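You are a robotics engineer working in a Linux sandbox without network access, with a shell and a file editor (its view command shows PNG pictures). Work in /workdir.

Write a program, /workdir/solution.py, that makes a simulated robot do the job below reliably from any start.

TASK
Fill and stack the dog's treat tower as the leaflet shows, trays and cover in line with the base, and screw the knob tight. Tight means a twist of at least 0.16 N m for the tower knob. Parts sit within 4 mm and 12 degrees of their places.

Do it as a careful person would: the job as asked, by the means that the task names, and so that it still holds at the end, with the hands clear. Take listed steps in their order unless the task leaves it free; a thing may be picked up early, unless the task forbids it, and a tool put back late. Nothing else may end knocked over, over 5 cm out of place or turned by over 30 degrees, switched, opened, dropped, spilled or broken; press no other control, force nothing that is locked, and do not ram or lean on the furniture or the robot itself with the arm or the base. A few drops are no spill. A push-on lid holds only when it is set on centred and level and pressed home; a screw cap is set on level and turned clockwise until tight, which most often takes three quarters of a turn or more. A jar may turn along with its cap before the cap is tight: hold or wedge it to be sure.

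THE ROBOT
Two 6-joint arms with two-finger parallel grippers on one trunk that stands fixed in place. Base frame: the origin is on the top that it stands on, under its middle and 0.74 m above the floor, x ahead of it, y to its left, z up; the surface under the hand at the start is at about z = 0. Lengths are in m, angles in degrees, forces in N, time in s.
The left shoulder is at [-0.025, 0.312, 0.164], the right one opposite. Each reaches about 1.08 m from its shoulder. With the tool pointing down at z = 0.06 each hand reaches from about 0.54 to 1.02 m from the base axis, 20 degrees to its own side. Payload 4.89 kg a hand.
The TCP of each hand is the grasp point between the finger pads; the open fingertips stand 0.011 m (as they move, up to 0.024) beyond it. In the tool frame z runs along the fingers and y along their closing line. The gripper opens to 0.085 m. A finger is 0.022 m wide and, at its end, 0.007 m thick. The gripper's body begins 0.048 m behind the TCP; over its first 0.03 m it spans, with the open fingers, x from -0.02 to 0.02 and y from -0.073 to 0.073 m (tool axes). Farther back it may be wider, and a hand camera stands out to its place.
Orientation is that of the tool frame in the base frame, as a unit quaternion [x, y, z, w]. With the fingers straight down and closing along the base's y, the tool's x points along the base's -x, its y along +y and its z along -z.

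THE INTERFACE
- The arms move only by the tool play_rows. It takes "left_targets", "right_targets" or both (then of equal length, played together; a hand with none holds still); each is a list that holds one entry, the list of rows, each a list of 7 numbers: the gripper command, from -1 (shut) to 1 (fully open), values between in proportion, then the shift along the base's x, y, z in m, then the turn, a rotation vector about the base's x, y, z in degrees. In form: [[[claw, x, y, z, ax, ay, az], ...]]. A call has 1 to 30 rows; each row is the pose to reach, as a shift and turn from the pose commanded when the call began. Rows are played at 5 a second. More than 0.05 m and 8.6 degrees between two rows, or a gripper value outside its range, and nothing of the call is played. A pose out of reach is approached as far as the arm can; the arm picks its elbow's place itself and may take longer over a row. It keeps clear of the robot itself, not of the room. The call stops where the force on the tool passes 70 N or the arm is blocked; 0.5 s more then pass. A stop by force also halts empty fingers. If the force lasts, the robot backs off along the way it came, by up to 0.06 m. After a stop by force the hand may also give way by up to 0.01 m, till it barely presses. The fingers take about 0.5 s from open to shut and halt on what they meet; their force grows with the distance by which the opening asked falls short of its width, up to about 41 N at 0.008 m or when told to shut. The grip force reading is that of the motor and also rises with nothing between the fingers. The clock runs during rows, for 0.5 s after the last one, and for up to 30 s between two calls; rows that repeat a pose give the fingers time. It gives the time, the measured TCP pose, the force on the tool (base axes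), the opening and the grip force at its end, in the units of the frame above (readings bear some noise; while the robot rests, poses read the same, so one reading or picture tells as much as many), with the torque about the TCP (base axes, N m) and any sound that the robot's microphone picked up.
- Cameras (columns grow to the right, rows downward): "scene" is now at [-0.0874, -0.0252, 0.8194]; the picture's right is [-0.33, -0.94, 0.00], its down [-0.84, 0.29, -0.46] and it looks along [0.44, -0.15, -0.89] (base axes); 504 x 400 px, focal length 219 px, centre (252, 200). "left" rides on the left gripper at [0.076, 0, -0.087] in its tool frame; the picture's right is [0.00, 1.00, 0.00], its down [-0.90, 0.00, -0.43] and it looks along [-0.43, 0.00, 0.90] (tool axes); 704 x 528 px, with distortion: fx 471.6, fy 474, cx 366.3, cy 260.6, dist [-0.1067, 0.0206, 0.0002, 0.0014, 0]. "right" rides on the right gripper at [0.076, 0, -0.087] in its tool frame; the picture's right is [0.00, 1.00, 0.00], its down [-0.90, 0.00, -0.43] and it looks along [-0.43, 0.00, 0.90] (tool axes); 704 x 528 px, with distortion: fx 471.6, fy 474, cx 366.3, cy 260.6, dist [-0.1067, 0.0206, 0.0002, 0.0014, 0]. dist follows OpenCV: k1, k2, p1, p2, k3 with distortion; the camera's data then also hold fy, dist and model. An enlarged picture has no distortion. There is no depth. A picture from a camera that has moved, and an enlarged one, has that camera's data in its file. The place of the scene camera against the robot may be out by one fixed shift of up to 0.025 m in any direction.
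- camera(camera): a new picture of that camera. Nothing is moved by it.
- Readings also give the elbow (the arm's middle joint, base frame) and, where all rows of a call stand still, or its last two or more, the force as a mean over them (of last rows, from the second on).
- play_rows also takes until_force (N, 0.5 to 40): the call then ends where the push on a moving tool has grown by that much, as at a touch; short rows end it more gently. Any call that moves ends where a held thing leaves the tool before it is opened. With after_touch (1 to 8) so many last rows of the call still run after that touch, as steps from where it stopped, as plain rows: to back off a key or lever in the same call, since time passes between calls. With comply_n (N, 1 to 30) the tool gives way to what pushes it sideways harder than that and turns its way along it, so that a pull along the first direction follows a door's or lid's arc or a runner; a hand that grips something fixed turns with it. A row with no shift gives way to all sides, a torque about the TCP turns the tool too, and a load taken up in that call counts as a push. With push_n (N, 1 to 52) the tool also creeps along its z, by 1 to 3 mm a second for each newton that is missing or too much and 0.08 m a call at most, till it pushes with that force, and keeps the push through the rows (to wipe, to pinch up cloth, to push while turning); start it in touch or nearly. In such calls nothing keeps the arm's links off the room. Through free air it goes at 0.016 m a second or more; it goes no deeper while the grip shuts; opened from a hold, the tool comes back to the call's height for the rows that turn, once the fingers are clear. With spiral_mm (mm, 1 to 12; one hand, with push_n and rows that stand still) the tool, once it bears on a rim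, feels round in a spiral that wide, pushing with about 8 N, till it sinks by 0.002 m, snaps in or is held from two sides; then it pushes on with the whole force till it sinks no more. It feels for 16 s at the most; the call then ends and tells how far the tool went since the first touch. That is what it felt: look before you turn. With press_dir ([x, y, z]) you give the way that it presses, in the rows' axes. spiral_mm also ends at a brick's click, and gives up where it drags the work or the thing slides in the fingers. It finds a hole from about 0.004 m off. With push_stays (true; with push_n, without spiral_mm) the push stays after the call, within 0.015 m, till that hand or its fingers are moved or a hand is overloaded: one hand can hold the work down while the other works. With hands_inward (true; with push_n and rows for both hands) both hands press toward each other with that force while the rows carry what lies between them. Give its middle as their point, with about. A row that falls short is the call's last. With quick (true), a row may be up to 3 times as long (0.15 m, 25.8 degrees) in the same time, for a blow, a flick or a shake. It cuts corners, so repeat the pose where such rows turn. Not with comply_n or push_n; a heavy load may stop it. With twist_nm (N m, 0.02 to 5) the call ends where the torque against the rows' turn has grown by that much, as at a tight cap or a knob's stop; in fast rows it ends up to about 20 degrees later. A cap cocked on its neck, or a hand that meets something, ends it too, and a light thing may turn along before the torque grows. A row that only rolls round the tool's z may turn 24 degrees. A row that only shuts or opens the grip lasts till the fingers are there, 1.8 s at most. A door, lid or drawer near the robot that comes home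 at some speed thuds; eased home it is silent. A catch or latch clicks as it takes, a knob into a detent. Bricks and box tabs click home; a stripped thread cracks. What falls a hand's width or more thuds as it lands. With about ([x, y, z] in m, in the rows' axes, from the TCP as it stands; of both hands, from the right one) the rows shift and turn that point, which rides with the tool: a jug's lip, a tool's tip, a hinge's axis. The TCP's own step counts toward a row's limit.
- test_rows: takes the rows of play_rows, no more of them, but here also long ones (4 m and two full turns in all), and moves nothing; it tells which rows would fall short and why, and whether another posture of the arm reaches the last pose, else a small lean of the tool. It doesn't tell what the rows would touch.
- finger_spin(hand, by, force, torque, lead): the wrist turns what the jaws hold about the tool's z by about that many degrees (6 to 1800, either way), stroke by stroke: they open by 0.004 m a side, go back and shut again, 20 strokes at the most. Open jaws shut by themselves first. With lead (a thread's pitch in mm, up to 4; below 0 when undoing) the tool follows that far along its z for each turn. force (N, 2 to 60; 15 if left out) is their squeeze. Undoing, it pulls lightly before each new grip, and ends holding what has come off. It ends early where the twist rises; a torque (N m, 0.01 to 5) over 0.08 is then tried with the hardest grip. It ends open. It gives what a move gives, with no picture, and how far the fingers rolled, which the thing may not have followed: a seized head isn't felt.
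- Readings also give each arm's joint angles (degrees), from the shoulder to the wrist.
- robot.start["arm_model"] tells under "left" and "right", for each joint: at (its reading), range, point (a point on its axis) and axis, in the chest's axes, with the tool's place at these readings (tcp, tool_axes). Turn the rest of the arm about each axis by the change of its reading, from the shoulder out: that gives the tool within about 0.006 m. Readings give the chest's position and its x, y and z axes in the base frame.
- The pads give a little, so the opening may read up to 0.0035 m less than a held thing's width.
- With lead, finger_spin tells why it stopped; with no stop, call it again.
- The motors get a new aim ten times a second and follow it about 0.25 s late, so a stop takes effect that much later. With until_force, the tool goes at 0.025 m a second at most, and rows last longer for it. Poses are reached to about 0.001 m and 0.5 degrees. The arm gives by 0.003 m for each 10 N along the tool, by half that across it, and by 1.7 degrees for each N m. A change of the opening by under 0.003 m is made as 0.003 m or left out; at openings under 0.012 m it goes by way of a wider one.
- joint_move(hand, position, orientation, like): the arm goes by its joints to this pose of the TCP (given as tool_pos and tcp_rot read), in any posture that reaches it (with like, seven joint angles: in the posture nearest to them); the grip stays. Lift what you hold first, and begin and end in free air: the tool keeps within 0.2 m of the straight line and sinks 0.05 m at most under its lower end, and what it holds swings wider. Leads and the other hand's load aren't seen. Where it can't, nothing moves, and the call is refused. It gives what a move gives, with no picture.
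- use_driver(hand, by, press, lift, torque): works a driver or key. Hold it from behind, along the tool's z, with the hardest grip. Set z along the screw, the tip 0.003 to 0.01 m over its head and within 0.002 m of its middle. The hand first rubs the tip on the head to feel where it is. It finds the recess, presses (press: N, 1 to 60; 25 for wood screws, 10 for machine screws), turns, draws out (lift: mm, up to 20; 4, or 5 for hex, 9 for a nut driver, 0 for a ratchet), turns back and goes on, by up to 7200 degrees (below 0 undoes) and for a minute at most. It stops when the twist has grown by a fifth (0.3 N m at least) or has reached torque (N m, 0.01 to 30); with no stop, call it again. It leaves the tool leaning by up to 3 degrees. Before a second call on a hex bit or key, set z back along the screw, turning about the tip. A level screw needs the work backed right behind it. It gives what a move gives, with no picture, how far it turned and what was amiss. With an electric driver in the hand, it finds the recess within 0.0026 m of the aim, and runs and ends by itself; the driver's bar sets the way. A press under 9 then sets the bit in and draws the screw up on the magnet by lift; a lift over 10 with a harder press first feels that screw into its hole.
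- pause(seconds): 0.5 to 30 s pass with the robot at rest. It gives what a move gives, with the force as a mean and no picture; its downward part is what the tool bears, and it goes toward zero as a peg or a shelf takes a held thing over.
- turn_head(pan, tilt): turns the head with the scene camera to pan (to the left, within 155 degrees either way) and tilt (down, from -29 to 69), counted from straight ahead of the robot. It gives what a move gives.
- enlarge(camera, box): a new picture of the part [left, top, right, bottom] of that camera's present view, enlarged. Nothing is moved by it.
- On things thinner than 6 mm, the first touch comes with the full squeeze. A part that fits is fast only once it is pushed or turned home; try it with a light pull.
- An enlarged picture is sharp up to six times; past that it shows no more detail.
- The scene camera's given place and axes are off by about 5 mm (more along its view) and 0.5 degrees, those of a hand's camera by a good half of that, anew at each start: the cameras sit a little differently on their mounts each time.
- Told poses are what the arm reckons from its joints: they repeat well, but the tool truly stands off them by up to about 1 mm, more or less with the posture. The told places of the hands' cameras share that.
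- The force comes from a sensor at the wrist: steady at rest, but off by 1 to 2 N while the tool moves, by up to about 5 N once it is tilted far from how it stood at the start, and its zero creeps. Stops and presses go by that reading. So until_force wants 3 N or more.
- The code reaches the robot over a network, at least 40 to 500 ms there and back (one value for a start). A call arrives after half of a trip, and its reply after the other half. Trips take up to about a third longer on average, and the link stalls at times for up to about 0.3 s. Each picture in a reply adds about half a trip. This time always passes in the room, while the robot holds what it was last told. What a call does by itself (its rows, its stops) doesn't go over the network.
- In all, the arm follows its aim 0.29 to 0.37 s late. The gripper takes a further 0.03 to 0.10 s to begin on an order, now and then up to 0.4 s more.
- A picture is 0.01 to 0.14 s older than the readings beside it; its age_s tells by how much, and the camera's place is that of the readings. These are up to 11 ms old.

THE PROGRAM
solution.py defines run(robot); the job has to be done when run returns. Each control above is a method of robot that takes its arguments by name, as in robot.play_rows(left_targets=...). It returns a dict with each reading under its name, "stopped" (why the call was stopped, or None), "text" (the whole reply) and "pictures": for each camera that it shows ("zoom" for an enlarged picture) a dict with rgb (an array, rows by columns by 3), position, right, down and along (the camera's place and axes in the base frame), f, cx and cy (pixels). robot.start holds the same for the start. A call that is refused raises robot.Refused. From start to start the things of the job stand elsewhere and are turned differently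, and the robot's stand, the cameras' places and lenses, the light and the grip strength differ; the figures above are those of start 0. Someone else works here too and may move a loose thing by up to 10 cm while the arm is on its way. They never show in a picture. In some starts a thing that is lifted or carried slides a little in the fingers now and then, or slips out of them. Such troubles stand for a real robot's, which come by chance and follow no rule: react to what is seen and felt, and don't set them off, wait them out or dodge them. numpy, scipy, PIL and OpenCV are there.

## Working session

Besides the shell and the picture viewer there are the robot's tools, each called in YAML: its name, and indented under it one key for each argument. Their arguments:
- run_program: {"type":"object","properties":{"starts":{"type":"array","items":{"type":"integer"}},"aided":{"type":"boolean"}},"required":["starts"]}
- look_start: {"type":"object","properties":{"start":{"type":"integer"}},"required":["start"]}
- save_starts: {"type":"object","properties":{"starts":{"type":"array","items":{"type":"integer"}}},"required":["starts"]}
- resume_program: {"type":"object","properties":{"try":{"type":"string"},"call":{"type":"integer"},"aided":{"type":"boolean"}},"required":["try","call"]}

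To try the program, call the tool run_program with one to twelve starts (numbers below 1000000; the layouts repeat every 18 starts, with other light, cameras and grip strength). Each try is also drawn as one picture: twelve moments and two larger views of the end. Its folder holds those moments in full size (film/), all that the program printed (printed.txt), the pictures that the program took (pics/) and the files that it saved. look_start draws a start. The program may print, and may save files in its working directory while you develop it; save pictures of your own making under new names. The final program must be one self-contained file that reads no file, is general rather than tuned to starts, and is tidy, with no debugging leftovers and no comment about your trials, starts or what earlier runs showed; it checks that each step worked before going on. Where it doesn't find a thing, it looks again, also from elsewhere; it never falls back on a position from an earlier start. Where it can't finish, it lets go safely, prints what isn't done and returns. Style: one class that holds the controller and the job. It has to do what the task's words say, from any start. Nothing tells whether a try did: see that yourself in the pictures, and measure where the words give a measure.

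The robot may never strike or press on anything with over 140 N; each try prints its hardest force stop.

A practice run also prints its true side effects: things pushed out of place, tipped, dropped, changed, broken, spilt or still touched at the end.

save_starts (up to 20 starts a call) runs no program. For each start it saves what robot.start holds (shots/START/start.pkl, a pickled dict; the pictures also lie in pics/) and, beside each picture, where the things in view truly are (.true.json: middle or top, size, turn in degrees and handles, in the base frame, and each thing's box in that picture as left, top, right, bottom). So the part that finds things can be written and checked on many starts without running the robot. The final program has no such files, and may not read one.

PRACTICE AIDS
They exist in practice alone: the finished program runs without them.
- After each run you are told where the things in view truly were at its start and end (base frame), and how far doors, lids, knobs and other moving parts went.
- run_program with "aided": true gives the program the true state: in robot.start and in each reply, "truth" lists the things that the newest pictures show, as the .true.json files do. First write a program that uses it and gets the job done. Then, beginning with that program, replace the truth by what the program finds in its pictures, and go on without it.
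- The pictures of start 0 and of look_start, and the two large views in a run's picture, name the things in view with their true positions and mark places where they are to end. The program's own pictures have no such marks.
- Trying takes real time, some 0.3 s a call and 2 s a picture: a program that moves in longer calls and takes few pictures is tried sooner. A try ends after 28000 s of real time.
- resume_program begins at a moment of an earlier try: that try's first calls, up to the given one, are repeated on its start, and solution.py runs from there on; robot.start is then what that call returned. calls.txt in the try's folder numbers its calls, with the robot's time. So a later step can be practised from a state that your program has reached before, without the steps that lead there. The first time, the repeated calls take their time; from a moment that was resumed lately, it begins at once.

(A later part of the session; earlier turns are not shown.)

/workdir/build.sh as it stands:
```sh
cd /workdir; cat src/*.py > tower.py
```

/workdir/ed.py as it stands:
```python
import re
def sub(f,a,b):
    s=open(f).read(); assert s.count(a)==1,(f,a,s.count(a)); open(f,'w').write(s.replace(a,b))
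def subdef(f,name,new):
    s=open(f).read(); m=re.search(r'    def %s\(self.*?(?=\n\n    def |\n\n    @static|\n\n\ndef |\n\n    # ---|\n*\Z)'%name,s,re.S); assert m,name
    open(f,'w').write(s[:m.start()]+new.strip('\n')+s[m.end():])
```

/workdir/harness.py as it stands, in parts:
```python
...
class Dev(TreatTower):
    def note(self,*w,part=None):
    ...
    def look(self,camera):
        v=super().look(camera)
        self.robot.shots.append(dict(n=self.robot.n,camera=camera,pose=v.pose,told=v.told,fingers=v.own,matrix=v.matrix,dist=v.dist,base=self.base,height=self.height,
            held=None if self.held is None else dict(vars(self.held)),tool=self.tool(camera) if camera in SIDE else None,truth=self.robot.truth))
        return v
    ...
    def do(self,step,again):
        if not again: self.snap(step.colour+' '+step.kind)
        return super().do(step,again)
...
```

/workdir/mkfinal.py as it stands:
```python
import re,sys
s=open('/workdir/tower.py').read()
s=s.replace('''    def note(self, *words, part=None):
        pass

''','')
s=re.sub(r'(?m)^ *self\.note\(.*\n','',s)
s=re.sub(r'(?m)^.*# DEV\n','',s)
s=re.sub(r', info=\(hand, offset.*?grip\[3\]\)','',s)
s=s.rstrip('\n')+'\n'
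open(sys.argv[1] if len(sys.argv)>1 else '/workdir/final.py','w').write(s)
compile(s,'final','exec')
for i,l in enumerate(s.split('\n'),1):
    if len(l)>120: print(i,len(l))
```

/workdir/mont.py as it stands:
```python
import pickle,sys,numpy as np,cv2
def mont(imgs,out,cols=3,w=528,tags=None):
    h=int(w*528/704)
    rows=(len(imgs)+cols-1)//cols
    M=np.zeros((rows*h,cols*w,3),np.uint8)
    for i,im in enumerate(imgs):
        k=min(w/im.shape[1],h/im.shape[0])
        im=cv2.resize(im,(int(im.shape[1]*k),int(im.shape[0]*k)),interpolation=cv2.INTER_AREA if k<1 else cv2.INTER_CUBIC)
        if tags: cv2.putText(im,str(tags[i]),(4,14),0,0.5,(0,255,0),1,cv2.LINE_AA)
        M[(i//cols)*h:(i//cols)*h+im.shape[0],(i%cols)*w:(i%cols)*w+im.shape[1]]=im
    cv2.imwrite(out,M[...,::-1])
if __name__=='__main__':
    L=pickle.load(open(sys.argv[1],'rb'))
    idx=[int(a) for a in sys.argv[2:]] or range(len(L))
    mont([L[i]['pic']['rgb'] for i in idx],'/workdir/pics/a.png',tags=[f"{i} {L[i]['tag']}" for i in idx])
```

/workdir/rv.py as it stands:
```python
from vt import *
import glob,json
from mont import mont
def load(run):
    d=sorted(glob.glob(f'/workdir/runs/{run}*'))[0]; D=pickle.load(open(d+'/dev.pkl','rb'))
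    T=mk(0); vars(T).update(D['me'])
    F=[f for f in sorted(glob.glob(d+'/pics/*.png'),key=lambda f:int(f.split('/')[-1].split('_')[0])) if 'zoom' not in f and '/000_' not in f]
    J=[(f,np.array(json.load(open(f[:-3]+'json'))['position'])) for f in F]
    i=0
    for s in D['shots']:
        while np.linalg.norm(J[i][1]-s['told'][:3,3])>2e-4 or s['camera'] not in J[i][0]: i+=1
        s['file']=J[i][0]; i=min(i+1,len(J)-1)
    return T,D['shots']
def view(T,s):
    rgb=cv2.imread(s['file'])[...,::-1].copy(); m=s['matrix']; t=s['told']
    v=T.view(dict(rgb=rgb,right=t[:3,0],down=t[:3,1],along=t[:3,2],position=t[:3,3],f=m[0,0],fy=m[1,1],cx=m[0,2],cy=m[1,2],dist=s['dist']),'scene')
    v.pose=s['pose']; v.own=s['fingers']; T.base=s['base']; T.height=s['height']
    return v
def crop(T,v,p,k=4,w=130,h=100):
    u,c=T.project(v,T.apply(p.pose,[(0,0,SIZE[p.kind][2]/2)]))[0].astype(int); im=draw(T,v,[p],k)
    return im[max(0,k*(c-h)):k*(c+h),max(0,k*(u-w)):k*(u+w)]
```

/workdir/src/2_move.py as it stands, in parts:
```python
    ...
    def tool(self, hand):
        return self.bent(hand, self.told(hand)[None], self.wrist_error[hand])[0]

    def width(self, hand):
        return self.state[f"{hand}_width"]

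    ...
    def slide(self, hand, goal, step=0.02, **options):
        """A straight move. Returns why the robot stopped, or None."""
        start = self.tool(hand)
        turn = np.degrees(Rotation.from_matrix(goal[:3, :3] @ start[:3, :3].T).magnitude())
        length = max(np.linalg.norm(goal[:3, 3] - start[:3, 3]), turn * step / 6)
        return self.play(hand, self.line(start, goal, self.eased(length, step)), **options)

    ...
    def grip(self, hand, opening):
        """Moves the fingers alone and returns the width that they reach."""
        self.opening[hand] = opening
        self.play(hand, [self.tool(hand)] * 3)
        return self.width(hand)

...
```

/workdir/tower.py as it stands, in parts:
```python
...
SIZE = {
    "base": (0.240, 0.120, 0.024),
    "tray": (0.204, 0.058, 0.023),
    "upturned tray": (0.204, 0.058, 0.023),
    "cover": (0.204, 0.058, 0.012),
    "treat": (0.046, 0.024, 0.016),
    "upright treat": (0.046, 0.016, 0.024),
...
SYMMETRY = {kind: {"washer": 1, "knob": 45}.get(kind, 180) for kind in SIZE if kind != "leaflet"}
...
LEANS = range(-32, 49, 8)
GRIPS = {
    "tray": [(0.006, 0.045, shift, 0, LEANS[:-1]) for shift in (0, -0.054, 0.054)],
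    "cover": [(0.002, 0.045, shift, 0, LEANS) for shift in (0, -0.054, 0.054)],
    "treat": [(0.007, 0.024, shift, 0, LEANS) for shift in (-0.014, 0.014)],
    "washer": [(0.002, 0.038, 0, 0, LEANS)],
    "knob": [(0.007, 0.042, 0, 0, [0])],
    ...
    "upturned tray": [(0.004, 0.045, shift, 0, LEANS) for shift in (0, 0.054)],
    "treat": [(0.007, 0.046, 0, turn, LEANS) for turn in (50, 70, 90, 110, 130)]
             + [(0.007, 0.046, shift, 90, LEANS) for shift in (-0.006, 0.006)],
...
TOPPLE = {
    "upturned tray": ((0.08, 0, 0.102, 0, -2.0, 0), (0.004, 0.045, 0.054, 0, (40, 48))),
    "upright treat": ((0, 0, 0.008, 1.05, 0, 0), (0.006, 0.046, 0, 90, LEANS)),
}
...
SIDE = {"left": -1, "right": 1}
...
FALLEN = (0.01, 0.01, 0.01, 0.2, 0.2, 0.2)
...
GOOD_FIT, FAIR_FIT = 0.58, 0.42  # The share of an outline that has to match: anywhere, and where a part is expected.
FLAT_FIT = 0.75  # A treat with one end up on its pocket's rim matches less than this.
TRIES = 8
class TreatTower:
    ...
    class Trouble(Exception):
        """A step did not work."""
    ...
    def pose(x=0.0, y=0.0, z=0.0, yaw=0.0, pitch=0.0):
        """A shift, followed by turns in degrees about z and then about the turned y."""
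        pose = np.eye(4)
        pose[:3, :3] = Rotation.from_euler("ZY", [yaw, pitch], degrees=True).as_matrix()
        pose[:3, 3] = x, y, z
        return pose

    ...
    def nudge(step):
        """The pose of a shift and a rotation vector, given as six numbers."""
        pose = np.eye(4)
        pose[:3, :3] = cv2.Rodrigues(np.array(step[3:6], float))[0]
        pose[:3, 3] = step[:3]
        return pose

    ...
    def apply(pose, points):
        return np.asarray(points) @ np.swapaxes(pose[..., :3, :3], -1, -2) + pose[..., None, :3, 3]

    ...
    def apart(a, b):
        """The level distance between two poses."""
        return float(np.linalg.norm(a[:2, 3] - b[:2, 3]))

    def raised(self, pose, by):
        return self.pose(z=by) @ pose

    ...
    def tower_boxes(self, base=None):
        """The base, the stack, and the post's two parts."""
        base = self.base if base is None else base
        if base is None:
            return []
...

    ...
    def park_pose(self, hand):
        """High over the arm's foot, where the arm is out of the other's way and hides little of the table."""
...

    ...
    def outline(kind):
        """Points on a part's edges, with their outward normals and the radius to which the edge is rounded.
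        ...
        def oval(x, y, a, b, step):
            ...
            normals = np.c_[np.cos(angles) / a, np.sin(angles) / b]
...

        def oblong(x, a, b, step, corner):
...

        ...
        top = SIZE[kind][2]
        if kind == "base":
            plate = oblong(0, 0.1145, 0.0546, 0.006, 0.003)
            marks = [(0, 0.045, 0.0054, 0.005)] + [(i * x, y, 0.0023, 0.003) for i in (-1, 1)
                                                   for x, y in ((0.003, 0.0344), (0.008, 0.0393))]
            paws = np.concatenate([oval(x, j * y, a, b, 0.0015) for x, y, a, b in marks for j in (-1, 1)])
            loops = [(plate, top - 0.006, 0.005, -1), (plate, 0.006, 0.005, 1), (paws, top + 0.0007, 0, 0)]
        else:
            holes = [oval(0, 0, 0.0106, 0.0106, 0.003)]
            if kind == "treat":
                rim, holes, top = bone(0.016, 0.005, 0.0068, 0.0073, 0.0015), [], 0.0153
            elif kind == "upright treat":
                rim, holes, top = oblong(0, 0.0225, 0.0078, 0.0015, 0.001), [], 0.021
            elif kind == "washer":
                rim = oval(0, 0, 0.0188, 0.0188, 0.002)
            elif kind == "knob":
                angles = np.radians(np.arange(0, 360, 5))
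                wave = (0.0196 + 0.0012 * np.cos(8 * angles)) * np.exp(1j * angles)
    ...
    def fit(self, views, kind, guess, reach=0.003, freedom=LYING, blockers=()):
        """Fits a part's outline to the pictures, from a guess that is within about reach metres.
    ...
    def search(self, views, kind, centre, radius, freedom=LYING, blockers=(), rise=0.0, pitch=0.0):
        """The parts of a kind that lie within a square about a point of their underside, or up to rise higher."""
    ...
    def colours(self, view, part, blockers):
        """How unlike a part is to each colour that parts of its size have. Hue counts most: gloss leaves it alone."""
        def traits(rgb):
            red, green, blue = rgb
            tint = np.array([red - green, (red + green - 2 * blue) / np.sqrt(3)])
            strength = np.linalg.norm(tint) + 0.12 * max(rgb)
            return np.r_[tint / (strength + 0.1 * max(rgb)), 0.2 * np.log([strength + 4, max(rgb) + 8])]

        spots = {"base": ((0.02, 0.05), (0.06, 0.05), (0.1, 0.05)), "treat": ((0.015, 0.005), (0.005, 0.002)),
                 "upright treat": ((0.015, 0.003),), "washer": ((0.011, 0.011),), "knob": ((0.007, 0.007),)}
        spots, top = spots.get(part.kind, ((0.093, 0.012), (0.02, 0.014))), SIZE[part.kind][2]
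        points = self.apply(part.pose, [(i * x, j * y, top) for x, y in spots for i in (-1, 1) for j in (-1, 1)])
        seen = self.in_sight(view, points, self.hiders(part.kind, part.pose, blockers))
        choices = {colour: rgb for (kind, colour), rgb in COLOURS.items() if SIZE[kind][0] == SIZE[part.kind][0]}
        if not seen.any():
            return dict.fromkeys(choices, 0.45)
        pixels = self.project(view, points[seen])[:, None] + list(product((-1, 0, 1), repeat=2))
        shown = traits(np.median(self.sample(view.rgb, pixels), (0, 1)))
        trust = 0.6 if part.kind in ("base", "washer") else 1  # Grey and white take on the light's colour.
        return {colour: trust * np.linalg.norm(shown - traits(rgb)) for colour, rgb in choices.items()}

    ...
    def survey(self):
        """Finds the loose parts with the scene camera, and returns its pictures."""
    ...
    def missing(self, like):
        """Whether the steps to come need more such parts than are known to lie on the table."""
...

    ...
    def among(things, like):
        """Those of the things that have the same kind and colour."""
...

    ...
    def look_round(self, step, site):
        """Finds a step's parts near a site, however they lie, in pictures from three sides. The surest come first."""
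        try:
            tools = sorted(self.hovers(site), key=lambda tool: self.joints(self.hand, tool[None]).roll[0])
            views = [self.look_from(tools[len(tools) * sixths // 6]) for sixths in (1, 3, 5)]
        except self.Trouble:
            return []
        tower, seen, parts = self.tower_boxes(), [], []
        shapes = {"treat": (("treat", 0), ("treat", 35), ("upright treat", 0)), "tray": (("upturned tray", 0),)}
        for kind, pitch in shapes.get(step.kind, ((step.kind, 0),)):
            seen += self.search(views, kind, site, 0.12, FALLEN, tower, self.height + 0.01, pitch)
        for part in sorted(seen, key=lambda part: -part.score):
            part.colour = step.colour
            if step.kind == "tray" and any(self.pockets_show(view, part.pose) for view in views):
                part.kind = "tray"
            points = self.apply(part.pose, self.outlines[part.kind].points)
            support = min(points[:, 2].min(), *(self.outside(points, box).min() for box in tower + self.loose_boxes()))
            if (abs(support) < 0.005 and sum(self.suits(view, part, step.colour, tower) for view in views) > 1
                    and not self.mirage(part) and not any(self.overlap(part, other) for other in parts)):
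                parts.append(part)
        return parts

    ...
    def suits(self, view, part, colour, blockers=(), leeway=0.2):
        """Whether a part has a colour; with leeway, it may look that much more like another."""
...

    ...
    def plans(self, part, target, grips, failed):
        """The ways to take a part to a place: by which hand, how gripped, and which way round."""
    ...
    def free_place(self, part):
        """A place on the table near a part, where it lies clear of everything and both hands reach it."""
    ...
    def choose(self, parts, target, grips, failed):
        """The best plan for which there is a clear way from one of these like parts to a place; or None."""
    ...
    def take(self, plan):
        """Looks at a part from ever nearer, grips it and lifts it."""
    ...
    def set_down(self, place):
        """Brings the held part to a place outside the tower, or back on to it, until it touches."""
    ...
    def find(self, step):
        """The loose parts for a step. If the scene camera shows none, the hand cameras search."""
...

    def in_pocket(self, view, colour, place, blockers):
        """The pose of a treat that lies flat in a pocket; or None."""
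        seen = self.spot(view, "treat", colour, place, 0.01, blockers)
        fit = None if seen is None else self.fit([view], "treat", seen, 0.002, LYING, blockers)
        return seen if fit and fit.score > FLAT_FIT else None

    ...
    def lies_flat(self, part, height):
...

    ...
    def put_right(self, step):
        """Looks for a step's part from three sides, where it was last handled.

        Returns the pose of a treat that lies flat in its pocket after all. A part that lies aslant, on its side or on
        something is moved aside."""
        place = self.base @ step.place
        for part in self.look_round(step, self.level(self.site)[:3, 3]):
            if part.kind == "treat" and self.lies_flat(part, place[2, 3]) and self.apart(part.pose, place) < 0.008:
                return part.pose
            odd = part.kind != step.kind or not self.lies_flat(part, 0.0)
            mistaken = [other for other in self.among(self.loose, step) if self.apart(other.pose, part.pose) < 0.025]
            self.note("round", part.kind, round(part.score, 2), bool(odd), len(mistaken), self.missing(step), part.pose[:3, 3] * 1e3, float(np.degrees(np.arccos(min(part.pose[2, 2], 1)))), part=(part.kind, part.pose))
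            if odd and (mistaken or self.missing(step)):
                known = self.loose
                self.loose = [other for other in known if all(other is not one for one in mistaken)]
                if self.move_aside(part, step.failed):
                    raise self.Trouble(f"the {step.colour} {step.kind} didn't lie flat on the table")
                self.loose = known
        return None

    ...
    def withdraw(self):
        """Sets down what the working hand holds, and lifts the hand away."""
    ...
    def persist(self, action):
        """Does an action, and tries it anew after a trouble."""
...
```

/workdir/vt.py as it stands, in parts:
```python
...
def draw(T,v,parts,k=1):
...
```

```bash
cd /workdir; python3 chk.py 038 | grep -v TROUBLE; for s in 131 132; do echo "=== $s"; grep -E "SPOILT|SKIP|TROUBLE|round|placed treat|plan (beige|red)" runs/038_start$s/log.txt | cut -c1-170 | head -60; done
```

```text
038_start129 treats 4 max mm 1.3 deg 4 twist []
038_start130 treats 4 max mm 1.8 deg 2 twist []
038_start131 treats 4 max mm 12.2 deg 27 twist []
038_start132 treats 1 max mm 12.9 deg 28 twist []
038_start133 treats 4 max mm 2.3 deg 1 twist []
038_start134 treats 4 max mm 4.1 deg 2 twist []
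=== 131
101 235s c61 plan beige treat ('left', -0.014, -8.0, 0.02, 0.016, 0.0) [257.4  26.3  28. ]
118 265s c62 SPOILT [-8.7  0. ] 0.00 -> [-8.6  0.1 18. ] 1.08 tilt 27
121 270s c62 TROUBLE the beige treat is not in its place 43.20 [256.7   2.  222.8]
155 341s c98 round treat 0.88 True 0 True [257.2  16.4  38.8] 27.43 | err [ 0.2  2.  -0.1] -0.4
155 341s c101 plan beige treat ('left', -0.014, -32.0, 0.004, 0.016, 0.0) [ 345. -100.    0.]
166 386s c102 TROUBLE the left hand didn't get there (stopped in row 22 (left hand): the held thing left the tool; the commanded pose is now the measured one) 0.00 [320.7
199 459s c143 round treat 0.90 False 1 False [343.  -81.3   0.3] 0.67 | err [1.  1.8 0.3] -0.4
199 459s c144 plan beige treat ('right', -0.014, -8.0, 0.02, 0.016, 0.0) [257.   26.4  28. ]
221 522s c146 placed treat [-0.8 -0.2 -0. ] 1.23 | err [-0.5 -0.2 -0. ] -0.2
221 522s c146 plan beige treat ('right', -0.014, -8.0, 0.02, 0.016, 0.0) [259.1 140.6  28. ]
241 562s c148 SPOILT [6.4 0. ] 0.00 -> [0.6 0.1 8. ] -1.53 tilt 0
244 567s c148 placed treat [-1.1  0.6 -0. ] -1.98 | err [-0.7 -0.5 -0. ] -0.5
264 616s c151 plan red treat ('right', -0.014, 0.0, 0.02, 0.016, 0.0) [256.5  24.6  51. ]
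281 649s c153 SPOILT [6.3 1.6] -54.65 -> [ -0.5  -0.7 -15. ] 1.40 tilt 0
284 654s c153 TROUBLE the red treat is not in its place 43.20 [242.6  22.2 223.2]
315 722s c197 round treat 0.89 True 0 True [252.8  29.6  70.8] 1.80 | err [-0.4 -0.2  0.8] 0.4
315 722s c200 plan red treat ('right', 0.0, 0.0, 0.014, 0.016, 50.0) [ 345. -100.    0.]
328 774s c201 TROUBLE the red treat didn't lie flat on the table 73.10 [345.4 -99.9  89.6]
360 841s c243 round treat 0.89 False 1 False [345.3 -99.1   0.4] 0.82 | err [-0.8  0.   0.4] 0.4
360 841s c244 plan red treat ('right', -0.014, 0.0, 0.02, 0.016, 0.0) [256.1  24.4  51. ]
364 867s c244 TROUBLE no red treat lies where one was seen 47.90 [331.1 -99.5  51.5]
396 936s c286 round treat 0.89 False 1 False [395.4 -57.2   0.4] 0.35 | err [-0.7 -0.2  0.4] 0.3
396 936s c288 plan red treat ('right', -0.014, 0.0, 0.02, 0.016, 0.0) [256.3  24.4  51. ]
416 997s c289 placed treat [-1.1  1.4 -0. ] -0.56 | err [-0.9 -0.4 -0. ] 0.0
416 997s c290 plan red treat ('right', 0.014, 0.0, 0.012, 0.015, 0.0) [259.3 140.7  51. ]
433 1030s c291 SPOILT [9.5 0. ] 0.00 -> [ 6.7  0.4 18. ] 1.40 tilt 28
436 1035s c292 placed treat [ 6.2  0.6 -0. ] 0.71 | err [ -0.2  -0.6 -10. ] -0.7
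452 1069s c294 TROUBLE the purple tray didn't seat on the stack 45.20 [259.8 137.1 114.5]
485 1148s c326 round tray 0.91 False 1 False [ 214.6 -164.6    0.2] 0.58 | err [-0.5 -0.6 -0.3] -0.1
498 1189s c328 TROUBLE the left hand didn't get there (stopped in row 15 (left hand): the held thing left the tool; the commanded pose is now the measured one) 0.00 [126.
603 1481s c371 TROUBLE the purple tray is nowhere in sight 85.30 [669.5 694.8 270. ]
707 1777s c417 TROUBLE the purple tray is nowhere in sight 85.30 [669.4 694.6 270.2]
812 2074s c463 TROUBLE the purple tray is nowhere in sight 85.30 [670.3 695.1 270.2]
917 2374s c510 TROUBLE the purple tray is nowhere in sight 85.30 [670.1 694.6 270.4]
1021 2668s c554 TROUBLE the purple tray is nowhere in sight 85.30 [669.8 695.1 269.8]
1125 2959s c594 TROUBLE the purple tray is nowhere in sight 85.30 [670.  694.3 269.4]
=== 132
97 201s c58 plan beige treat ('right', 0.014, 16.0, 0.02, 0.014, 0.0) [149.   -7.7  28. ]
117 246s c59 SPOILT [-9.7  0. ] 0.00 -> [-6.2  0.6 17. ] 1.16 tilt 27
120 250s c59 TROUBLE the beige treat is not in its place 42.40 [144.3  -7.9 223.3]
151 307s c95 round treat 0.90 True 0 False [161.3  -5.2  39.2] 26.45 | err [-0.2  0.2  1.4] 0.1
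151 307s c96 plan beige treat ('right', 0.014, 16.0, 0.01, 0.014, 0.0) [151.8  -6.8  28. ]
170 353s c97 TROUBLE the beige treat is not in its place 36.40 [136.8 -10.5 221.4]
202 415s c139 round treat 0.89 True 0 True [150.   -8.6  50.7] 27.10 | err [ 0.4 -0.3  0.9] -0.4
202 415s c143 plan beige treat ('right', -0.014, -16.0, 0.016, 0.016, 0.0) [ 390. -145.    0.]
216 465s c143 TROUBLE the beige treat didn't lie flat on the table 53.20 [ 408.3 -145.    90.2]
248 526s c181 round treat 0.94 False 1 False [ 388.6 -145.2    0.3] 0.37 | err [ 0.6 -0.2  0.3] -0.1
248 526s c182 plan beige treat ('right', -0.014, -8.0, 0.02, 0.012, 0.0) [151.7  -6.7  28. ]
252 545s c182 TROUBLE no beige treat lies where one was seen 48.40 [ 372.3 -145.3   51.1]
284 606s c221 round treat 0.95 False 1 False [320.2 -92.4   1.1] 0.66 | err [ 0.1 -0.4  1.1] 0.3
284 606s c221 round treat 0.92 False 0 False [ 272.4 -135.2    1. ] 1.63 | err [ 0.2 -0.1  1. ] 0.7
284 606s c221 plan beige treat ('right', -0.014, -8.0, 0.017, 0.012, 0.0) [151.8  -6.6  28. ]
305 662s c223 TROUBLE the beige treat is not in its place 36.40 [138.6 -11.2 222.4]
337 722s c260 round treat 0.92 True 0 True [150.3  -8.1  50.3] 27.77 | err [-0.3  0.2  0.4] -0.6
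337 722s c263 plan beige treat ('right', 0.014, 16.0, 0.016, 0.016, 0.0) [ 390. -145.    0.]
350 764s c264 TROUBLE the beige treat didn't lie flat on the table 52.40 [ 408.1 -145.4   89.6]
382 824s c304 TROUBLE no hand can take the beige treat to its place 85.20 [ 408.7 -145.2  213.4]
414 899s c344 TROUBLE no hand can take the beige treat to its place 85.20 [ 408.5 -144.6  213. ]
```

```bash
cd /workdir && grep -A3 "^498 " runs/038_start131/log.txt | cut -c1-220; grep -E "^(50[0-9]|5[1-4][0-9]) " runs/038_start131/log.txt | cut -c1-130 | head -20; python3 - <<'E'
from rv import *
T,S=load('038_start131')
ims=[];lab=[]
for s in S:
    if 498<=s['n']<=535 and s['camera'] in SIDE:
        t=[t for t in s['truth'] if 'purple' in t['name']]
        print(s['n'],s['camera'],s['tool'][:3,3].round(3),t and (t[0]['centre'],t[0]['yaw'],t[0]['tilt']))
        if t: ims.append(view(T,s).rgb); lab.append(str(s['n']))
mont(ims[-4:],'/workdir/pics/a.png',2,600,lab[-4:])
E
```

```text
498 1189s c328 TROUBLE the left hand didn't get there (stopped in row 15 (left hand): the held thing left the tool; the commanded pose is now the measured one) 0.00 [126.9 -32.  185.7]
499 1189s c328 LOOK 0.012230618
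504 1197s c329 base [ 0.2 -0.2  0. ] -0.03 | err [ 0.4  1.5 -0.5] -0.1
522 1207s c352   loose tray teal 0.92 1.00 True | err [-4.3  7.1 -0.5] 0.9
504 1197s c329 base [ 0.2 -0.2  0. ] -0.03 | err [ 0.4  1.5 -0.5] -0.1
522 1207s c352   loose tray teal 0.92 1.00 True | err [-4.3  7.1 -0.5] 0.9
522 1207s c352   loose cover orange 0.88 1.00 True | err [-2.1  8.6  0. ] 0.7
522 1207s c352   loose washer white 0.95 1.00 True | err [-1.8  5.   0. ] -0.4
522 1207s c352   loose treat green 0.93 1.00 True | err [-0.7 -5.2  0. ] 0.9
522 1207s c352   loose treat brown 0.91 1.00 True | err [ 1.9  4.5 -0. ] 0.4
522 1207s c352   loose treat brown 0.85 1.00 True | err [ 9.8 -4.5 -0. ] 0.5
522 1207s c352   loose knob red 0.72 1.00 True | err [-1.4 -0.2  0. ] 0.2
522 1207s c352   loose washer white 0.66 0.45 False | err [-111.4 -295.3    0. ] -0.0
499 left [ 0.127 -0.032  0.186] ([0.151, -0.078, 0.038], -63.0, 88)
502 left [0.257 0.082 0.27 ] ([0.151, -0.078, 0.038], -63.0, 88)
504 left [0.258 0.084 0.213] ([0.151, -0.078, 0.038], -63.0, 88)
525 left [ 0.126 -0.031  0.213] ([0.151, -0.078, 0.038], -63.0, 88)
527 left [ 0.127 -0.032  0.213] ([0.151, -0.078, 0.038], -63.0, 88)
529 left [ 0.127 -0.032  0.213] ([0.151, -0.078, 0.038], -63.0, 88)
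531 left [ 0.218 -0.169  0.27 ] ([0.151, -0.078, 0.038], -63.0, 88)
533 left [ 0.149 -0.102  0.27 ] ([0.151, -0.078, 0.038], -63.0, 88)
535 left [ 0.323 -0.101  0.27 ] ([0.151, -0.078, 0.038], -63.0, 88)
```

View /workdir/pics/a.png

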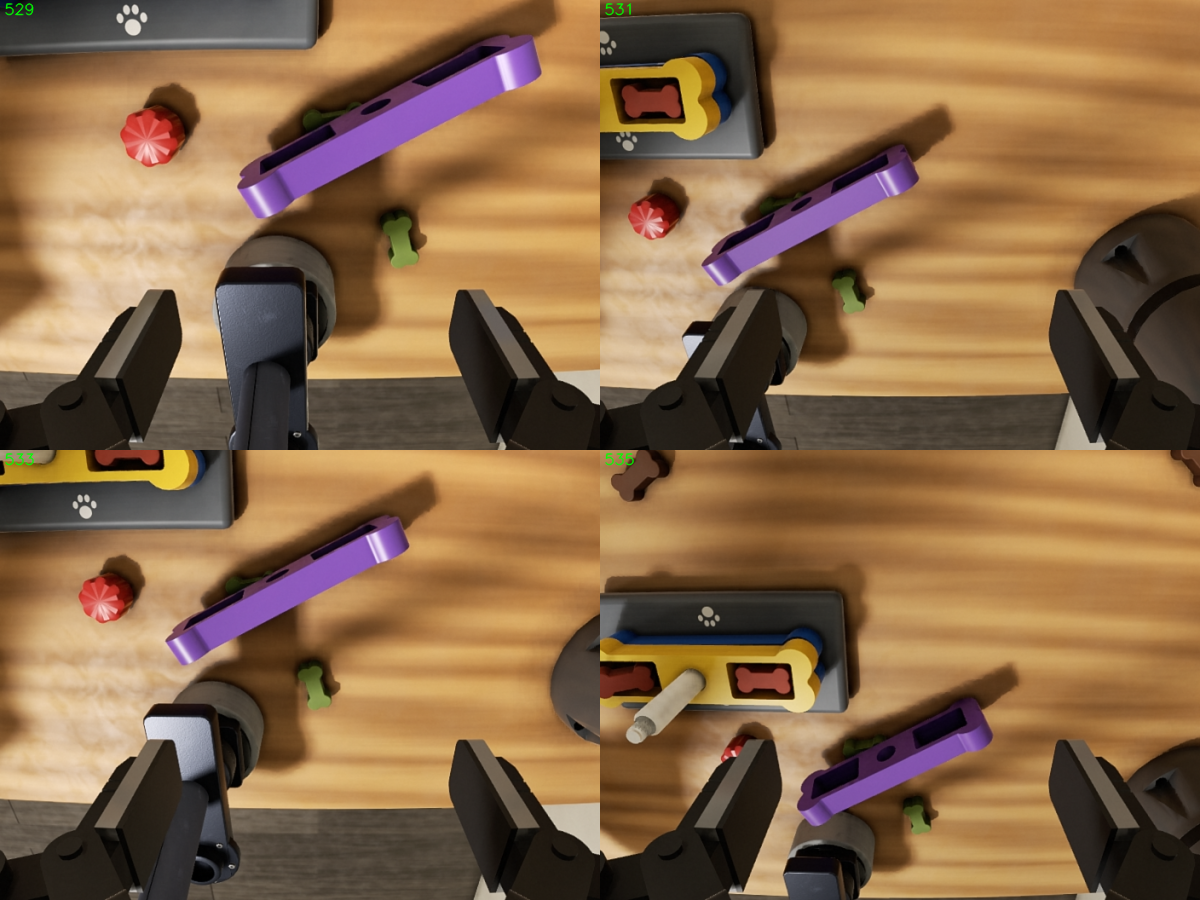

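```bash
cd /workdir
cat > e.py <<'E'
from ed import *
H,M,S,F,D,J=['src/%s.py'%n for n in('0_head','2_move','3_see','4_find','5_handle','6_job')]
sub(H,'''    "cover": (0.204, 0.058, 0.012),
''','''    "upright tray": (0.204, 0.023, 0.058),
    "cover": (0.204, 0.058, 0.012),
''')
sub(H,'''    "treat": [(0.007, 0.046, 0, turn''','''    "upright tray": [(0.034, 0.023, 0, 0, LEANS)],
    "treat": [(0.007, 0.046, 0, turn''')
sub(H,'''    "upright treat": ((0, 0, 0.008''','''    "upright tray": ((0, 0, 0.0065, 0.6, 0, 0), (0.034, 0.023, 0, 0, LEANS)),
    "upright treat": ((0, 0, 0.008''')
sub(H,"FLAT_FIT = 0.75 ","FLAT_FIT = 0.8 ")
sub(S,'''        else:
            holes = [oval(0, 0, 0.0106''','''        elif kind == "upright tray":
            ends = np.array([(i * 0.085, y, i, 0) for i in (-1, 1) for y in np.linspace(-0.01, 0.01, 9)])
            loops = [(oblong(0, 0.07, 0.0115, 0.003, 0)[:92], 0.0515, 0, 0), (ends, 0.041, 0.017, 0)]
        else:
            holes = [oval(0, 0, 0.0106''')
sub(S,'''                 "upright treat": ((0.015, 0.003),), "washer": ((0.011, 0.011),), "knob": ((0.007, 0.007),)}
''','''                 "upright treat": ((0.015, 0.003),), "upright tray": ((0.085, 0.005),),
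                 "washer": ((0.011, 0.011),), "knob": ((0.007, 0.007),)}
''')
sub(F,'''        shapes = {"treat": (("treat", 0), ("treat", 35), ("upright treat", 0)), "tray": (("upturned tray", 0),)}
''','''        shapes = {"treat": (("treat", 0), ("treat", 35), ("upright treat", 0)),
                  "tray": (("upturned tray", 0), ("upright tray", 0))}
''')
sub(F,'if step.kind == "tray" and any(self.pockets_show','if part.kind == "upturned tray" and any(self.pockets_show')
sub(J,"return seen if fit and fit.score > FLAT_FIT else None","return seen if fit and fit.score > FLAT_FIT and self.apart(seen, place) < 0.005 else None")
sub(J,'''            if part.kind == "treat" and self.lies_flat(part, place[2, 3]) and self.apart(part.pose, place) < 0.008:
                return part.pose
''','''            in_the_way = step.kind == "treat" and self.apart(part.pose, place) < 0.03
            if in_the_way and part.kind == "treat" and self.lies_flat(part, place[2, 3]):
                return part.pose
''')
sub(J,"if odd and (mistaken or self.missing(step)):","if odd and (in_the_way or mistaken or self.missing(step)):")
E
python3 e.py && ./build.sh && cat > n6.py <<'E'
from rv import *
T,S=load('038_start131'); T.outlines={k:T.outline(k) for k in SYMMETRY}
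o=T.outlines['upright tray']; print(len(o.points),o.points[88:96],o.normals[88:96])
V=[view(T,s) for s in S if s['n'] in(525,527,529)]
import time; t=time.time()
ps=[]
for k in('upturned tray','upright tray'):
    for p in T.search(V,k,np.array([.127,-.032,0]),.12,FALLEN,T.tower_boxes(),T.height+.01,0):
        pts=T.apply(p.pose,T.outlines[k].points)
        print(k,round(p.score,2),round(p.share,2),T.apply(p.pose,[(0,0,SIZE[k][2]/2)]).round(3),Rotation.from_matrix(p.pose[:3,:3]).as_euler('ZYX',degrees=True).round(0),[T.suits(v,p,'purple',T.tower_boxes()) for v in V],pts[:,2].min()); ps.append(p)
    print(time.time()-t)
best=max(ps,key=lambda p:p.score)
mont([draw(T,v,[best],1) for v in V],'/workdir/pics/a.png',2,700)
E
python3 n6.py
```

```text
110 [[ 0.06688889 -0.0115      0.0515    ]
 [ 0.06688889  0.0115      0.0515    ]
 [ 0.07       -0.0115      0.0515    ]
 [ 0.07        0.0115      0.0515    ]
 [-0.085      -0.01        0.041     ]
 [-0.085      -0.0075      0.041     ]
 [-0.085      -0.005       0.041     ]
 [-0.085      -0.0025      0.041     ]] [[ 0. -1.  0.]
 [ 0.  1.  0.]
 [ 0. -1.  0.]
 [ 0.  1.  0.]
 [-1.  0.  0.]
 [-1.  0.  0.]
 [-1.  0.  0.]
 [-1.  0.  0.]]
5.518824577331543
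upright tray 0.93 1.0 [[ 0.152 -0.076  0.038]] [117.  -6.  -2.] [np.True_, np.True_, np.True_] 0.0407418941119088
upright tray 0.79 1.0 [[ 0.16  -0.093  0.036]] [117.  -6.  -2.] [np.True_, np.False_, np.False_] 0.039257755993040176
upright tray 0.76 1.0 [[ 0.141 -0.053  0.04 ]] [117.  -6.  -2.] [np.False_, np.True_, np.True_] 0.04293646088033244
upright tray 0.72 0.98 [[ 0.167 -0.107  0.034]] [117.  -5.  -2.] [np.False_, np.False_, np.False_] 0.038351629147287895
15.940844535827637Traceback (most recent call last):
  File "/workdir/n6.py", line 13, in <module>
    mont([draw(T,v,[best],1) for v in V],'/workdir/pics/a.png',2,700)
          ~~~~^^^^^^^^^^^^^^
  File "/workdir/vt.py", line 13, in draw
    uv=T.project(v,T.apply(p.pose,p.edges.points)); e=np.abs(T.edge_errors(v,p.edges,p.pose))
                                  ^^^^^^^
AttributeError: 'types.SimpleNamespace' object has no attribute 'edges'
```

```bash
cd /workdir && cat > e.py <<'E'
from ed import *
H,M,S,F,D,J=['src/%s.py'%n for n in('0_head','2_move','3_see','4_find','5_handle','6_job')]
sub(S,'''            ends = np.array([(i * 0.085, y, i, 0) for i in (-1, 1) for y in np.linspace(-0.01, 0.01, 9)])
            loops = [(oblong(0, 0.07, 0.0115, 0.003, 0)[:92], 0.0515, 0, 0), (ends, 0.041, 0.017, 0)]
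''','''            sides, feet = (np.array([(x, j * 0.0115, 0, j) for x in xs for j in (-1, 1)])
                           for xs in (np.linspace(-0.07, 0.07, 46), (-0.085, 0.085)))
            ends = np.array([(i * 0.085, y, i, 0) for i in (-1, 1) for y in np.linspace(-0.01, 0.01, 9)])
            loops = [(sides, 0.0515, 0, 0), (ends, 0.041, 0.017, 0), (feet, 0, 0, 1)]
''')
sub(S,'"upright tray": ((0.085, 0.005),),','"upright tray": ((0.02, 0.003), (0.05, 0.003)),')
E
python3 e.py && ./build.sh && python3 mkfinal.py && sed -i '$d' n6.py && cat >> n6.py <<'E'
best.colour='purple'; T.rest={h:T.park_pose(h) for h in SIDE}; T.held=None
place=T.free_place(best); tilt,grip=TOPPLE['upright tray']
for yaw in(0,180):
    P=sorted(T.plans(best,place@T.pose(yaw=yaw)@T.nudge(tilt),[grip],[]),key=lambda p:-p.merit)
    print(place[:3,3],len(P),[tuple(round(float(x),3) if not isinstance(x,str) else x for x in p.info) for p in P[:2]])
E
python3 n6.py | tail -9; cat exp4.py; grep SNAP runs/038_start131/log.txt | tail -2
```

```text
 [-1.  0.  0.]]
5.305771112442017
upright tray 0.93 1.0 [[ 0.152 -0.076  0.038]] [117.  -6.  -2.] [np.True_, np.True_, np.True_] -7.838301694979705e-05
upright tray 0.79 1.0 [[ 0.16  -0.093  0.036]] [117.  -5.  -2.] [np.True_, np.True_, np.True_] -0.0015183581373705004
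upright tray 0.76 1.0 [[ 0.141 -0.053  0.04 ]] [117.  -6.  -2.] [np.True_, np.True_, np.True_] 0.0020991705430196145
upright tray 0.72 0.99 [[ 0.167 -0.107  0.034]] [117.  -5.  -2.] [np.True_, np.True_, np.True_] -0.0025538970009544226
15.176663875579834
[ 0.225 -0.13   0.   ] 96 [('left', 0.0, -8.0, 0.012, 0.016, 0.0), ('left', 0.0, 0.0, 0.012, 0.016, 0.0)]
[ 0.225 -0.13   0.   ] 177 [('left', 0.0, -8.0, 0.012, 0.016, 0.0), ('left', 0.0, 0.0, 0.012, 0.016, 0.0)]
import sys; sys.path.insert(0,'/workdir')
import harness
from harness import *
def build(T):
    R=T.robot; S=int(os.getcwd().split('start')[-1])
    trays=[s for s in T.todo if s.kind=='tray']; cols=[s.colour for s in trays]
    for i in range(2):
        st=trays[i]; st.colour=cols[(S+2*i)%4]
        for j in range(2,4): trays[j].colour=[c for c in cols if c not in (cols[S%4],cols[(S+2)%4])][j-2]
    for st in trays[:2]:
        T.height=st.place[2,3]+SIZE['tray'][2]
        part=T.among(T.loose,st)[0]
        for k in range(2):
            try:
                part.kind='upturned tray'; T.move_aside(part,[]); T.loose.append(part); T.look(T.hand)
                T.note('FLIPPED',part.pose[:3,3]*1e3,[(t['centre'],t['yaw'],t['tilt']) for t in R.truth if st.colour in t['name'] and 'tray' in t['name']])
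                if part.pose[2,3]>0.05: break
            except (T.Trouble,R.Refused) as e:
                T.note('TROUBLE0',e); T.withdraw(); break
        T.survey()
        T.persist(lambda again:T.do(st,again)); T.todo.remove(st)
        T.note('DONE',[(t['centre'],t['yaw'],t['tilt']) for t in R.truth if st.colour in t['name'] and 'tray' in t['name']])
    T.todo=[]
harness.Dev.build=build
416 997s c289 SNAP red treat
436 1035s c292 SNAP purple tray
```

```bash
cd /workdir && cat > exp6.py <<'E'
import sys; sys.path.insert(0,'/workdir')
import harness
from harness import *
def truth(T,st): return [(t['centre'],t['yaw'],t['tilt']) for t in T.robot.truth if st.colour in t['name'] and 'tray' in t['name']]
def build(T):
    R=T.robot; S=int(os.getcwd().split('start')[-1])
    trays=[s for s in T.todo if s.kind=='tray']; cols=[s.colour for s in trays]
    for i in range(4): trays[i].colour=cols[(S+i)%4]
    for st in trays[:3]:
        T.height=st.place[2,3]+SIZE['tray'][2]
        part=T.among(T.loose,st)[0]
        try:
            place=T.free_place(part)
            plan=next(filter(None,(T.choose([part],place@T.pose(yaw=y)@T.nudge((0,0.0115,0.029,1.5,0,0)),[(0.014,0.062,0,90,(-40,-32,32,40))],[]) for y in(0,180))),None)
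            if plan is None: raise T.Trouble('no plan')
            T.take(plan); T.set_down(plan.target); h=T.hand
            T.grip(h,T.width(h)+.012); T.held=None; T.slide(h,T.tool(h)@T.pose(z=-.035),.005); T.slide(h,T.raised(T.tool(h),.06)); T.look(h)
            T.note('STOOD',truth(T,st))
        except (T.Trouble,R.Refused) as e:
            T.note('TROUBLE0',e); T.withdraw()
        T.persist(lambda again:T.do(st,True)); T.todo.remove(st)
        T.note('DONE',truth(T,st))
    T.todo=[]
def resumed(T):
    T.outlines={k:T.outline(k) for k in SYMMETRY}
    st=T.todo[0]; T.hand='left'; T.site=T.tool('left'); T.opening['left']=0; T.rest['right']=T.tool('right')
    T.withdraw(); T.persist(lambda again:T.take_again(st))
def take_again(T,st):
    T.survey(); T.put_right(st); plan=T.choose(T.find(st),T.base@st.place,GRIPS['tray'],st.failed); T.take(plan); T.look(T.hand); T.note('DONE',truth(T,st))
harness.Dev.build=build; harness.Dev.resumed=resumed; harness.Dev.take_again=take_again
E
cp exp6.py solution.py; echo "038_start131 436" > resume.txt; sed -n 495,502p runs/038_start131/calls.txt
```

```text
495 1182.9 s play_rows
496 1185.0 s play_rows
497 1185.3 s camera
498 1189.4 s play_rows
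499 1189.7 s camera
500 1191.6 s play_rows
501 1194.2 s play_rows
502 1194.5 s camera
```

run_program:
  starts: [135,136,137,138]
  aided: true

```text
start 135: the program ran to its end; ended at 934 s after 364 calls; force stops 0; side effects: none; picture: runs/039_start135/film.png
truly, at the start (base frame, m): tower base middle [0.296, 0.036, 0.077], turned -82.0 degrees; blue swing tray middle [0.353, -0.215, 0.012], turned 98.0 degrees; beige bone treat middle [0.447, -0.407, 0.008], turned -153.0 degrees; beige bone treat middle [0.135, -0.123, 0.008], turned 91.0 degrees; yellow swing tray middle [0.12, 0.021, 0.012], turned 88.0 degrees; red bone treat middle [0.256, -0.42, 0.008], turned -102.0 degrees; purple swing tray middle [0.262, -0.239, 0.012], turned -90.0 degrees; green bone treat middle [0.44, -0.342, 0.008], turned 131.0 degrees; green bone treat middle [0.445, 0.182, 0.008], turned 1.0 degrees; teal swing tray middle [0.283, 0.26, 0.012], turned 4.0 degrees; brown bone treat middle [0.606, -0.17, 0.008], turned -11.0 degrees; brown bone treat middle [0.515, -0.181, 0.008], turned 150.0 degrees; orange tower cover middle [0.439, 0.334, 0.006], turned -87.0 degrees; thick washer middle [0.14, 0.332, 0.005], turned -2.0 degrees; tower knob middle [0.429, -0.029, 0.014], turned -107.0 degrees; leaflet middle [0.637, 0.138, 0.133], turned -100.0 degrees
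truly, at the end (base frame, m): tower base middle [0.296, 0.036, 0.077], turned -82.0 degrees; blue swing tray middle [0.296, 0.037, 0.059], turned 98.0 degrees; beige bone treat middle [0.447, -0.407, 0.008], turned -153.0 degrees; beige bone treat middle [0.135, -0.123, 0.008], turned 91.0 degrees; yellow swing tray middle [0.296, 0.036, 0.082], turned 98.0 degrees; red bone treat middle [0.117, -0.296, 0.008], turned -46.0 degrees; red bone treat middle [0.256, -0.42, 0.008], turned -102.0 degrees; purple swing tray middle [0.262, -0.239, 0.012], turned -90.0 degrees; green bone treat middle [0.44, -0.343, 0.008], turned 131.0 degrees; green bone treat middle [0.445, 0.182, 0.008], turned 1.0 degrees; teal swing tray middle [0.296, 0.036, 0.036], turned 98.0 degrees; brown bone treat middle [0.606, -0.17, 0.008], turned -11.0 degrees; brown bone treat middle [0.515, -0.181, 0.008], turned 150.0 degrees; orange tower cover middle [0.439, 0.334, 0.006], turned -87.0 degrees; thick washer middle [0.14, 0.332, 0.005], turned -2.0 degrees; tower knob middle [0.429, -0.029, 0.014], turned -107.0 degrees
The tower is filled and stacked, and its knob is tight.

start 136: the program ran to its end; ended at 1497 s after 535 calls; force stops 0; side effects: none; picture: runs/039_start136/film.png
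truly, at the start (base frame, m): tower base middle [0.219, -0.095, 0.077], turned -166.0 degrees; blue swing tray middle [0.438, -0.332, 0.012], turned -98.0 degrees; beige bone treat middle [0.344, -0.593, 0.008], turned 49.0 degrees; beige bone treat middle [0.522, -0.078, 0.008], turned 178.0 degrees; yellow swing tray middle [0.124, 0.172, 0.012], turned -90.0 degrees; red bone treat middle [0.453, -0.154, 0.008], turned -66.0 degrees; red bone treat middle [0.468, -0.538, 0.008], turned -65.0 degrees; purple swing tray middle [0.219, -0.448, 0.012], turned -108.0 degrees; green bone treat middle [0.585, -0.566, 0.008], turned 32.0 degrees; green bone treat middle [0.525, -0.206, 0.008], turned -66.0 degrees; teal swing tray middle [0.292, 0.119, 0.012], turned -83.0 degrees; brown bone treat middle [0.309, -0.253, 0.008], turned 37.0 degrees; brown bone treat middle [0.525, -0.433, 0.008], turned 178.0 degrees; orange tower cover middle [0.484, 0.217, 0.006], turned -40.0 degrees; thick washer middle [0.438, -0.07, 0.005], turned -179.0 degrees; tower knob middle [0.237, -0.257, 0.014], turned -52.0 degrees
truly, at the end (base frame, m): tower base middle [0.219, -0.095, 0.077], turned -166.0 degrees; blue swing tray middle [0.219, -0.095, 0.036], turned 14.0 degrees; beige bone treat middle [0.344, -0.593, 0.008], turned 49.0 degrees; beige bone treat middle [0.522, -0.078, 0.008], turned 178.0 degrees; yellow swing tray middle [0.218, -0.095, 0.059], turned 14.0 degrees; red bone treat middle [0.453, -0.154, 0.008], turned -66.0 degrees; red bone treat middle [0.468, -0.538, 0.008], turned -65.0 degrees; purple swing tray middle [0.219, -0.095, 0.082], turned 14.0 degrees; green bone treat middle [0.585, -0.566, 0.008], turned 32.0 degrees; green bone treat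 middle [0.525, -0.206, 0.008], turned -66.0 degrees; teal swing tray middle [0.292, 0.119, 0.012], turned -83.0 degrees; brown bone treat middle [0.309, -0.253, 0.008], turned 37.0 degrees; brown bone treat middle [0.525, -0.433, 0.008], turned 178.0 degrees; orange tower cover middle [0.484, 0.217, 0.006], turned -40.0 degrees; thick washer middle [0.438, -0.07, 0.005], turned -179.0 degrees; tower knob middle [0.237, -0.257, 0.014], turned -52.0 degrees
The tower is filled and stacked, and its knob is tight.

start 137: the program ran to its end; ended at 741 s after 329 calls; force stops 0; side effects: none; picture: runs/039_start137/film.png
truly, at the start (base frame, m): tower base middle [0.185, 0.103, 0.077], turned -180.0 degrees; blue swing tray middle [0.382, -0.204, 0.012], turned -85.0 degrees; beige bone treat middle [0.65, -0.225, 0.008], turned -117.0 degrees; beige bone treat middle [0.441, 0.249, 0.008], turned 70.0 degrees; yellow swing tray middle [0.19, 0.298, 0.012], turned -166.0 degrees; red bone treat middle [0.472, -0.198, 0.008], turned -166.0 degrees; red bone treat middle [0.411, -0.383, 0.008], turned 19.0 degrees; purple swing tray middle [0.268, -0.254, 0.012], turned -89.0 degrees; green bone treat middle [0.115, -0.26, 0.008], turned 159.0 degrees; green bone treat middle [0.491, -0.063, 0.008], turned 83.0 degrees; teal swing tray middle [0.356, 0.333, 0.012], turned -87.0 degrees; brown bone treat middle [0.663, -0.311, 0.008], turned 120.0 degrees; brown bone treat middle [0.236, -0.051, 0.008], turned -131.0 degrees; orange tower cover middle [0.511, 0.42, 0.006], turned -155.0 degrees; thick washer middle [0.3, -0.007, 0.005], turned 168.0 degrees; tower knob middle [0.419, -0.049, 0.014], turned -139.0 degrees
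truly, at the end (base frame, m): tower base middle [0.185, 0.103, 0.077], turned -180.0 degrees; blue swing tray middle [0.382, -0.204, 0.012], turned -85.0 degrees; beige bone treat middle [0.65, -0.225, 0.008], turned -117.0 degrees; beige bone treat middle [0.441, 0.249, 0.008], turned 70.0 degrees; yellow swing tray middle [0.184, 0.102, 0.036], turned 180.0 degrees; red bone treat middle [0.472, -0.198, 0.008], turned -166.0 degrees; red bone treat middle [0.411, -0.383, 0.008], turned 19.0 degrees; purple swing tray middle [0.185, 0.103, 0.059], turned 180.0 degrees; green bone treat middle [0.115, -0.26, 0.008], turned 159.0 degrees; green bone treat middle [0.491, -0.063, 0.008], turned 83.0 degrees; teal swing tray middle [0.185, 0.104, 0.082], turned 1.0 degrees; brown bone treat middle [0.663, -0.311, 0.008], turned 120.0 degrees; brown bone treat middle [0.236, -0.051, 0.008], turned -131.0 degrees; orange tower cover middle [0.511, 0.42, 0.006], turned -155.0 degrees; thick washer middle [0.3, -0.007, 0.005], turned 168.0 degrees; tower knob middle [0.419, -0.049, 0.014], turned -139.0 degrees
The tower is filled and stacked, and its knob is tight.

start 138: the program ran to its end; ended at 943 s after 398 calls; force stops 0; side effects: none; picture: runs/039_start138/film.png
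truly, at the start (base frame, m): tower base middle [0.246, 0.156, 0.077], turned -128.0 degrees; blue swing tray middle [0.399, -0.16, 0.012], turned -90.0 degrees; beige bone treat middle [0.599, -0.267, 0.008], turned 98.0 degrees; beige bone treat middle [0.263, -0.022, 0.008], turned 96.0 degrees; yellow swing tray middle [0.201, 0.461, 0.012], turned 103.0 degrees; red bone treat middle [0.495, -0.265, 0.008], turned -57.0 degrees; red bone treat middle [0.35, -0.318, 0.008], turned 7.0 degrees; purple swing tray middle [0.199, -0.211, 0.012], turned 36.0 degrees; green bone treat middle [0.506, -0.013, 0.008], turned 65.0 degrees; green bone treat middle [0.421, 0.011, 0.008], turned 3.0 degrees; teal swing tray middle [0.335, 0.45, 0.012], turned -104.0 degrees; brown bone treat middle [0.563, -0.113, 0.008], turned 69.0 degrees; brown bone treat middle [0.542, -0.192, 0.008], turned 34.0 degrees; orange tower cover middle [0.494, 0.413, 0.006], turned -91.0 degrees; thick washer middle [0.491, 0.144, 0.005], turned -6.0 degrees; tower knob middle [0.323, -0.067, 0.014], turned 163.0 degrees
truly, at the end (base frame, m): tower base middle [0.246, 0.156, 0.077], turned -128.0 degrees; blue swing tray middle [0.247, 0.156, 0.082], turned -127.0 degrees; beige bone treat middle [0.599, -0.267, 0.008], turned 98.0 degrees; beige bone treat middle [0.263, -0.022, 0.008], turned 96.0 degrees; yellow swing tray middle [0.201, 0.461, 0.012], turned 103.0 degrees; red bone treat middle [0.495, -0.265, 0.008], turned -57.0 degrees; red bone treat middle [0.35, -0.318, 0.008], turned 7.0 degrees; purple swing tray middle [0.245, 0.156, 0.036], turned -128.0 degrees; green bone treat middle [0.506, -0.013, 0.008], turned 65.0 degrees; green bone treat middle [0.421,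 0.011, 0.008], turned 3.0 degrees; teal swing tray middle [0.246, 0.157, 0.059], turned -128.0 degrees; brown bone treat middle [0.563, -0.113, 0.008], turned 69.0 degrees; brown bone treat middle [0.542, -0.192, 0.008], turned 34.0 degrees; orange tower cover middle [0.494, 0.413, 0.006], turned -91.0 degrees; thick washer middle [0.533, 0.146, 0.005], turned -20.0 degrees; tower knob middle [0.323, -0.067, 0.014], turned 163.0 degrees
The tower is filled and stacked, and its knob is tight.
```

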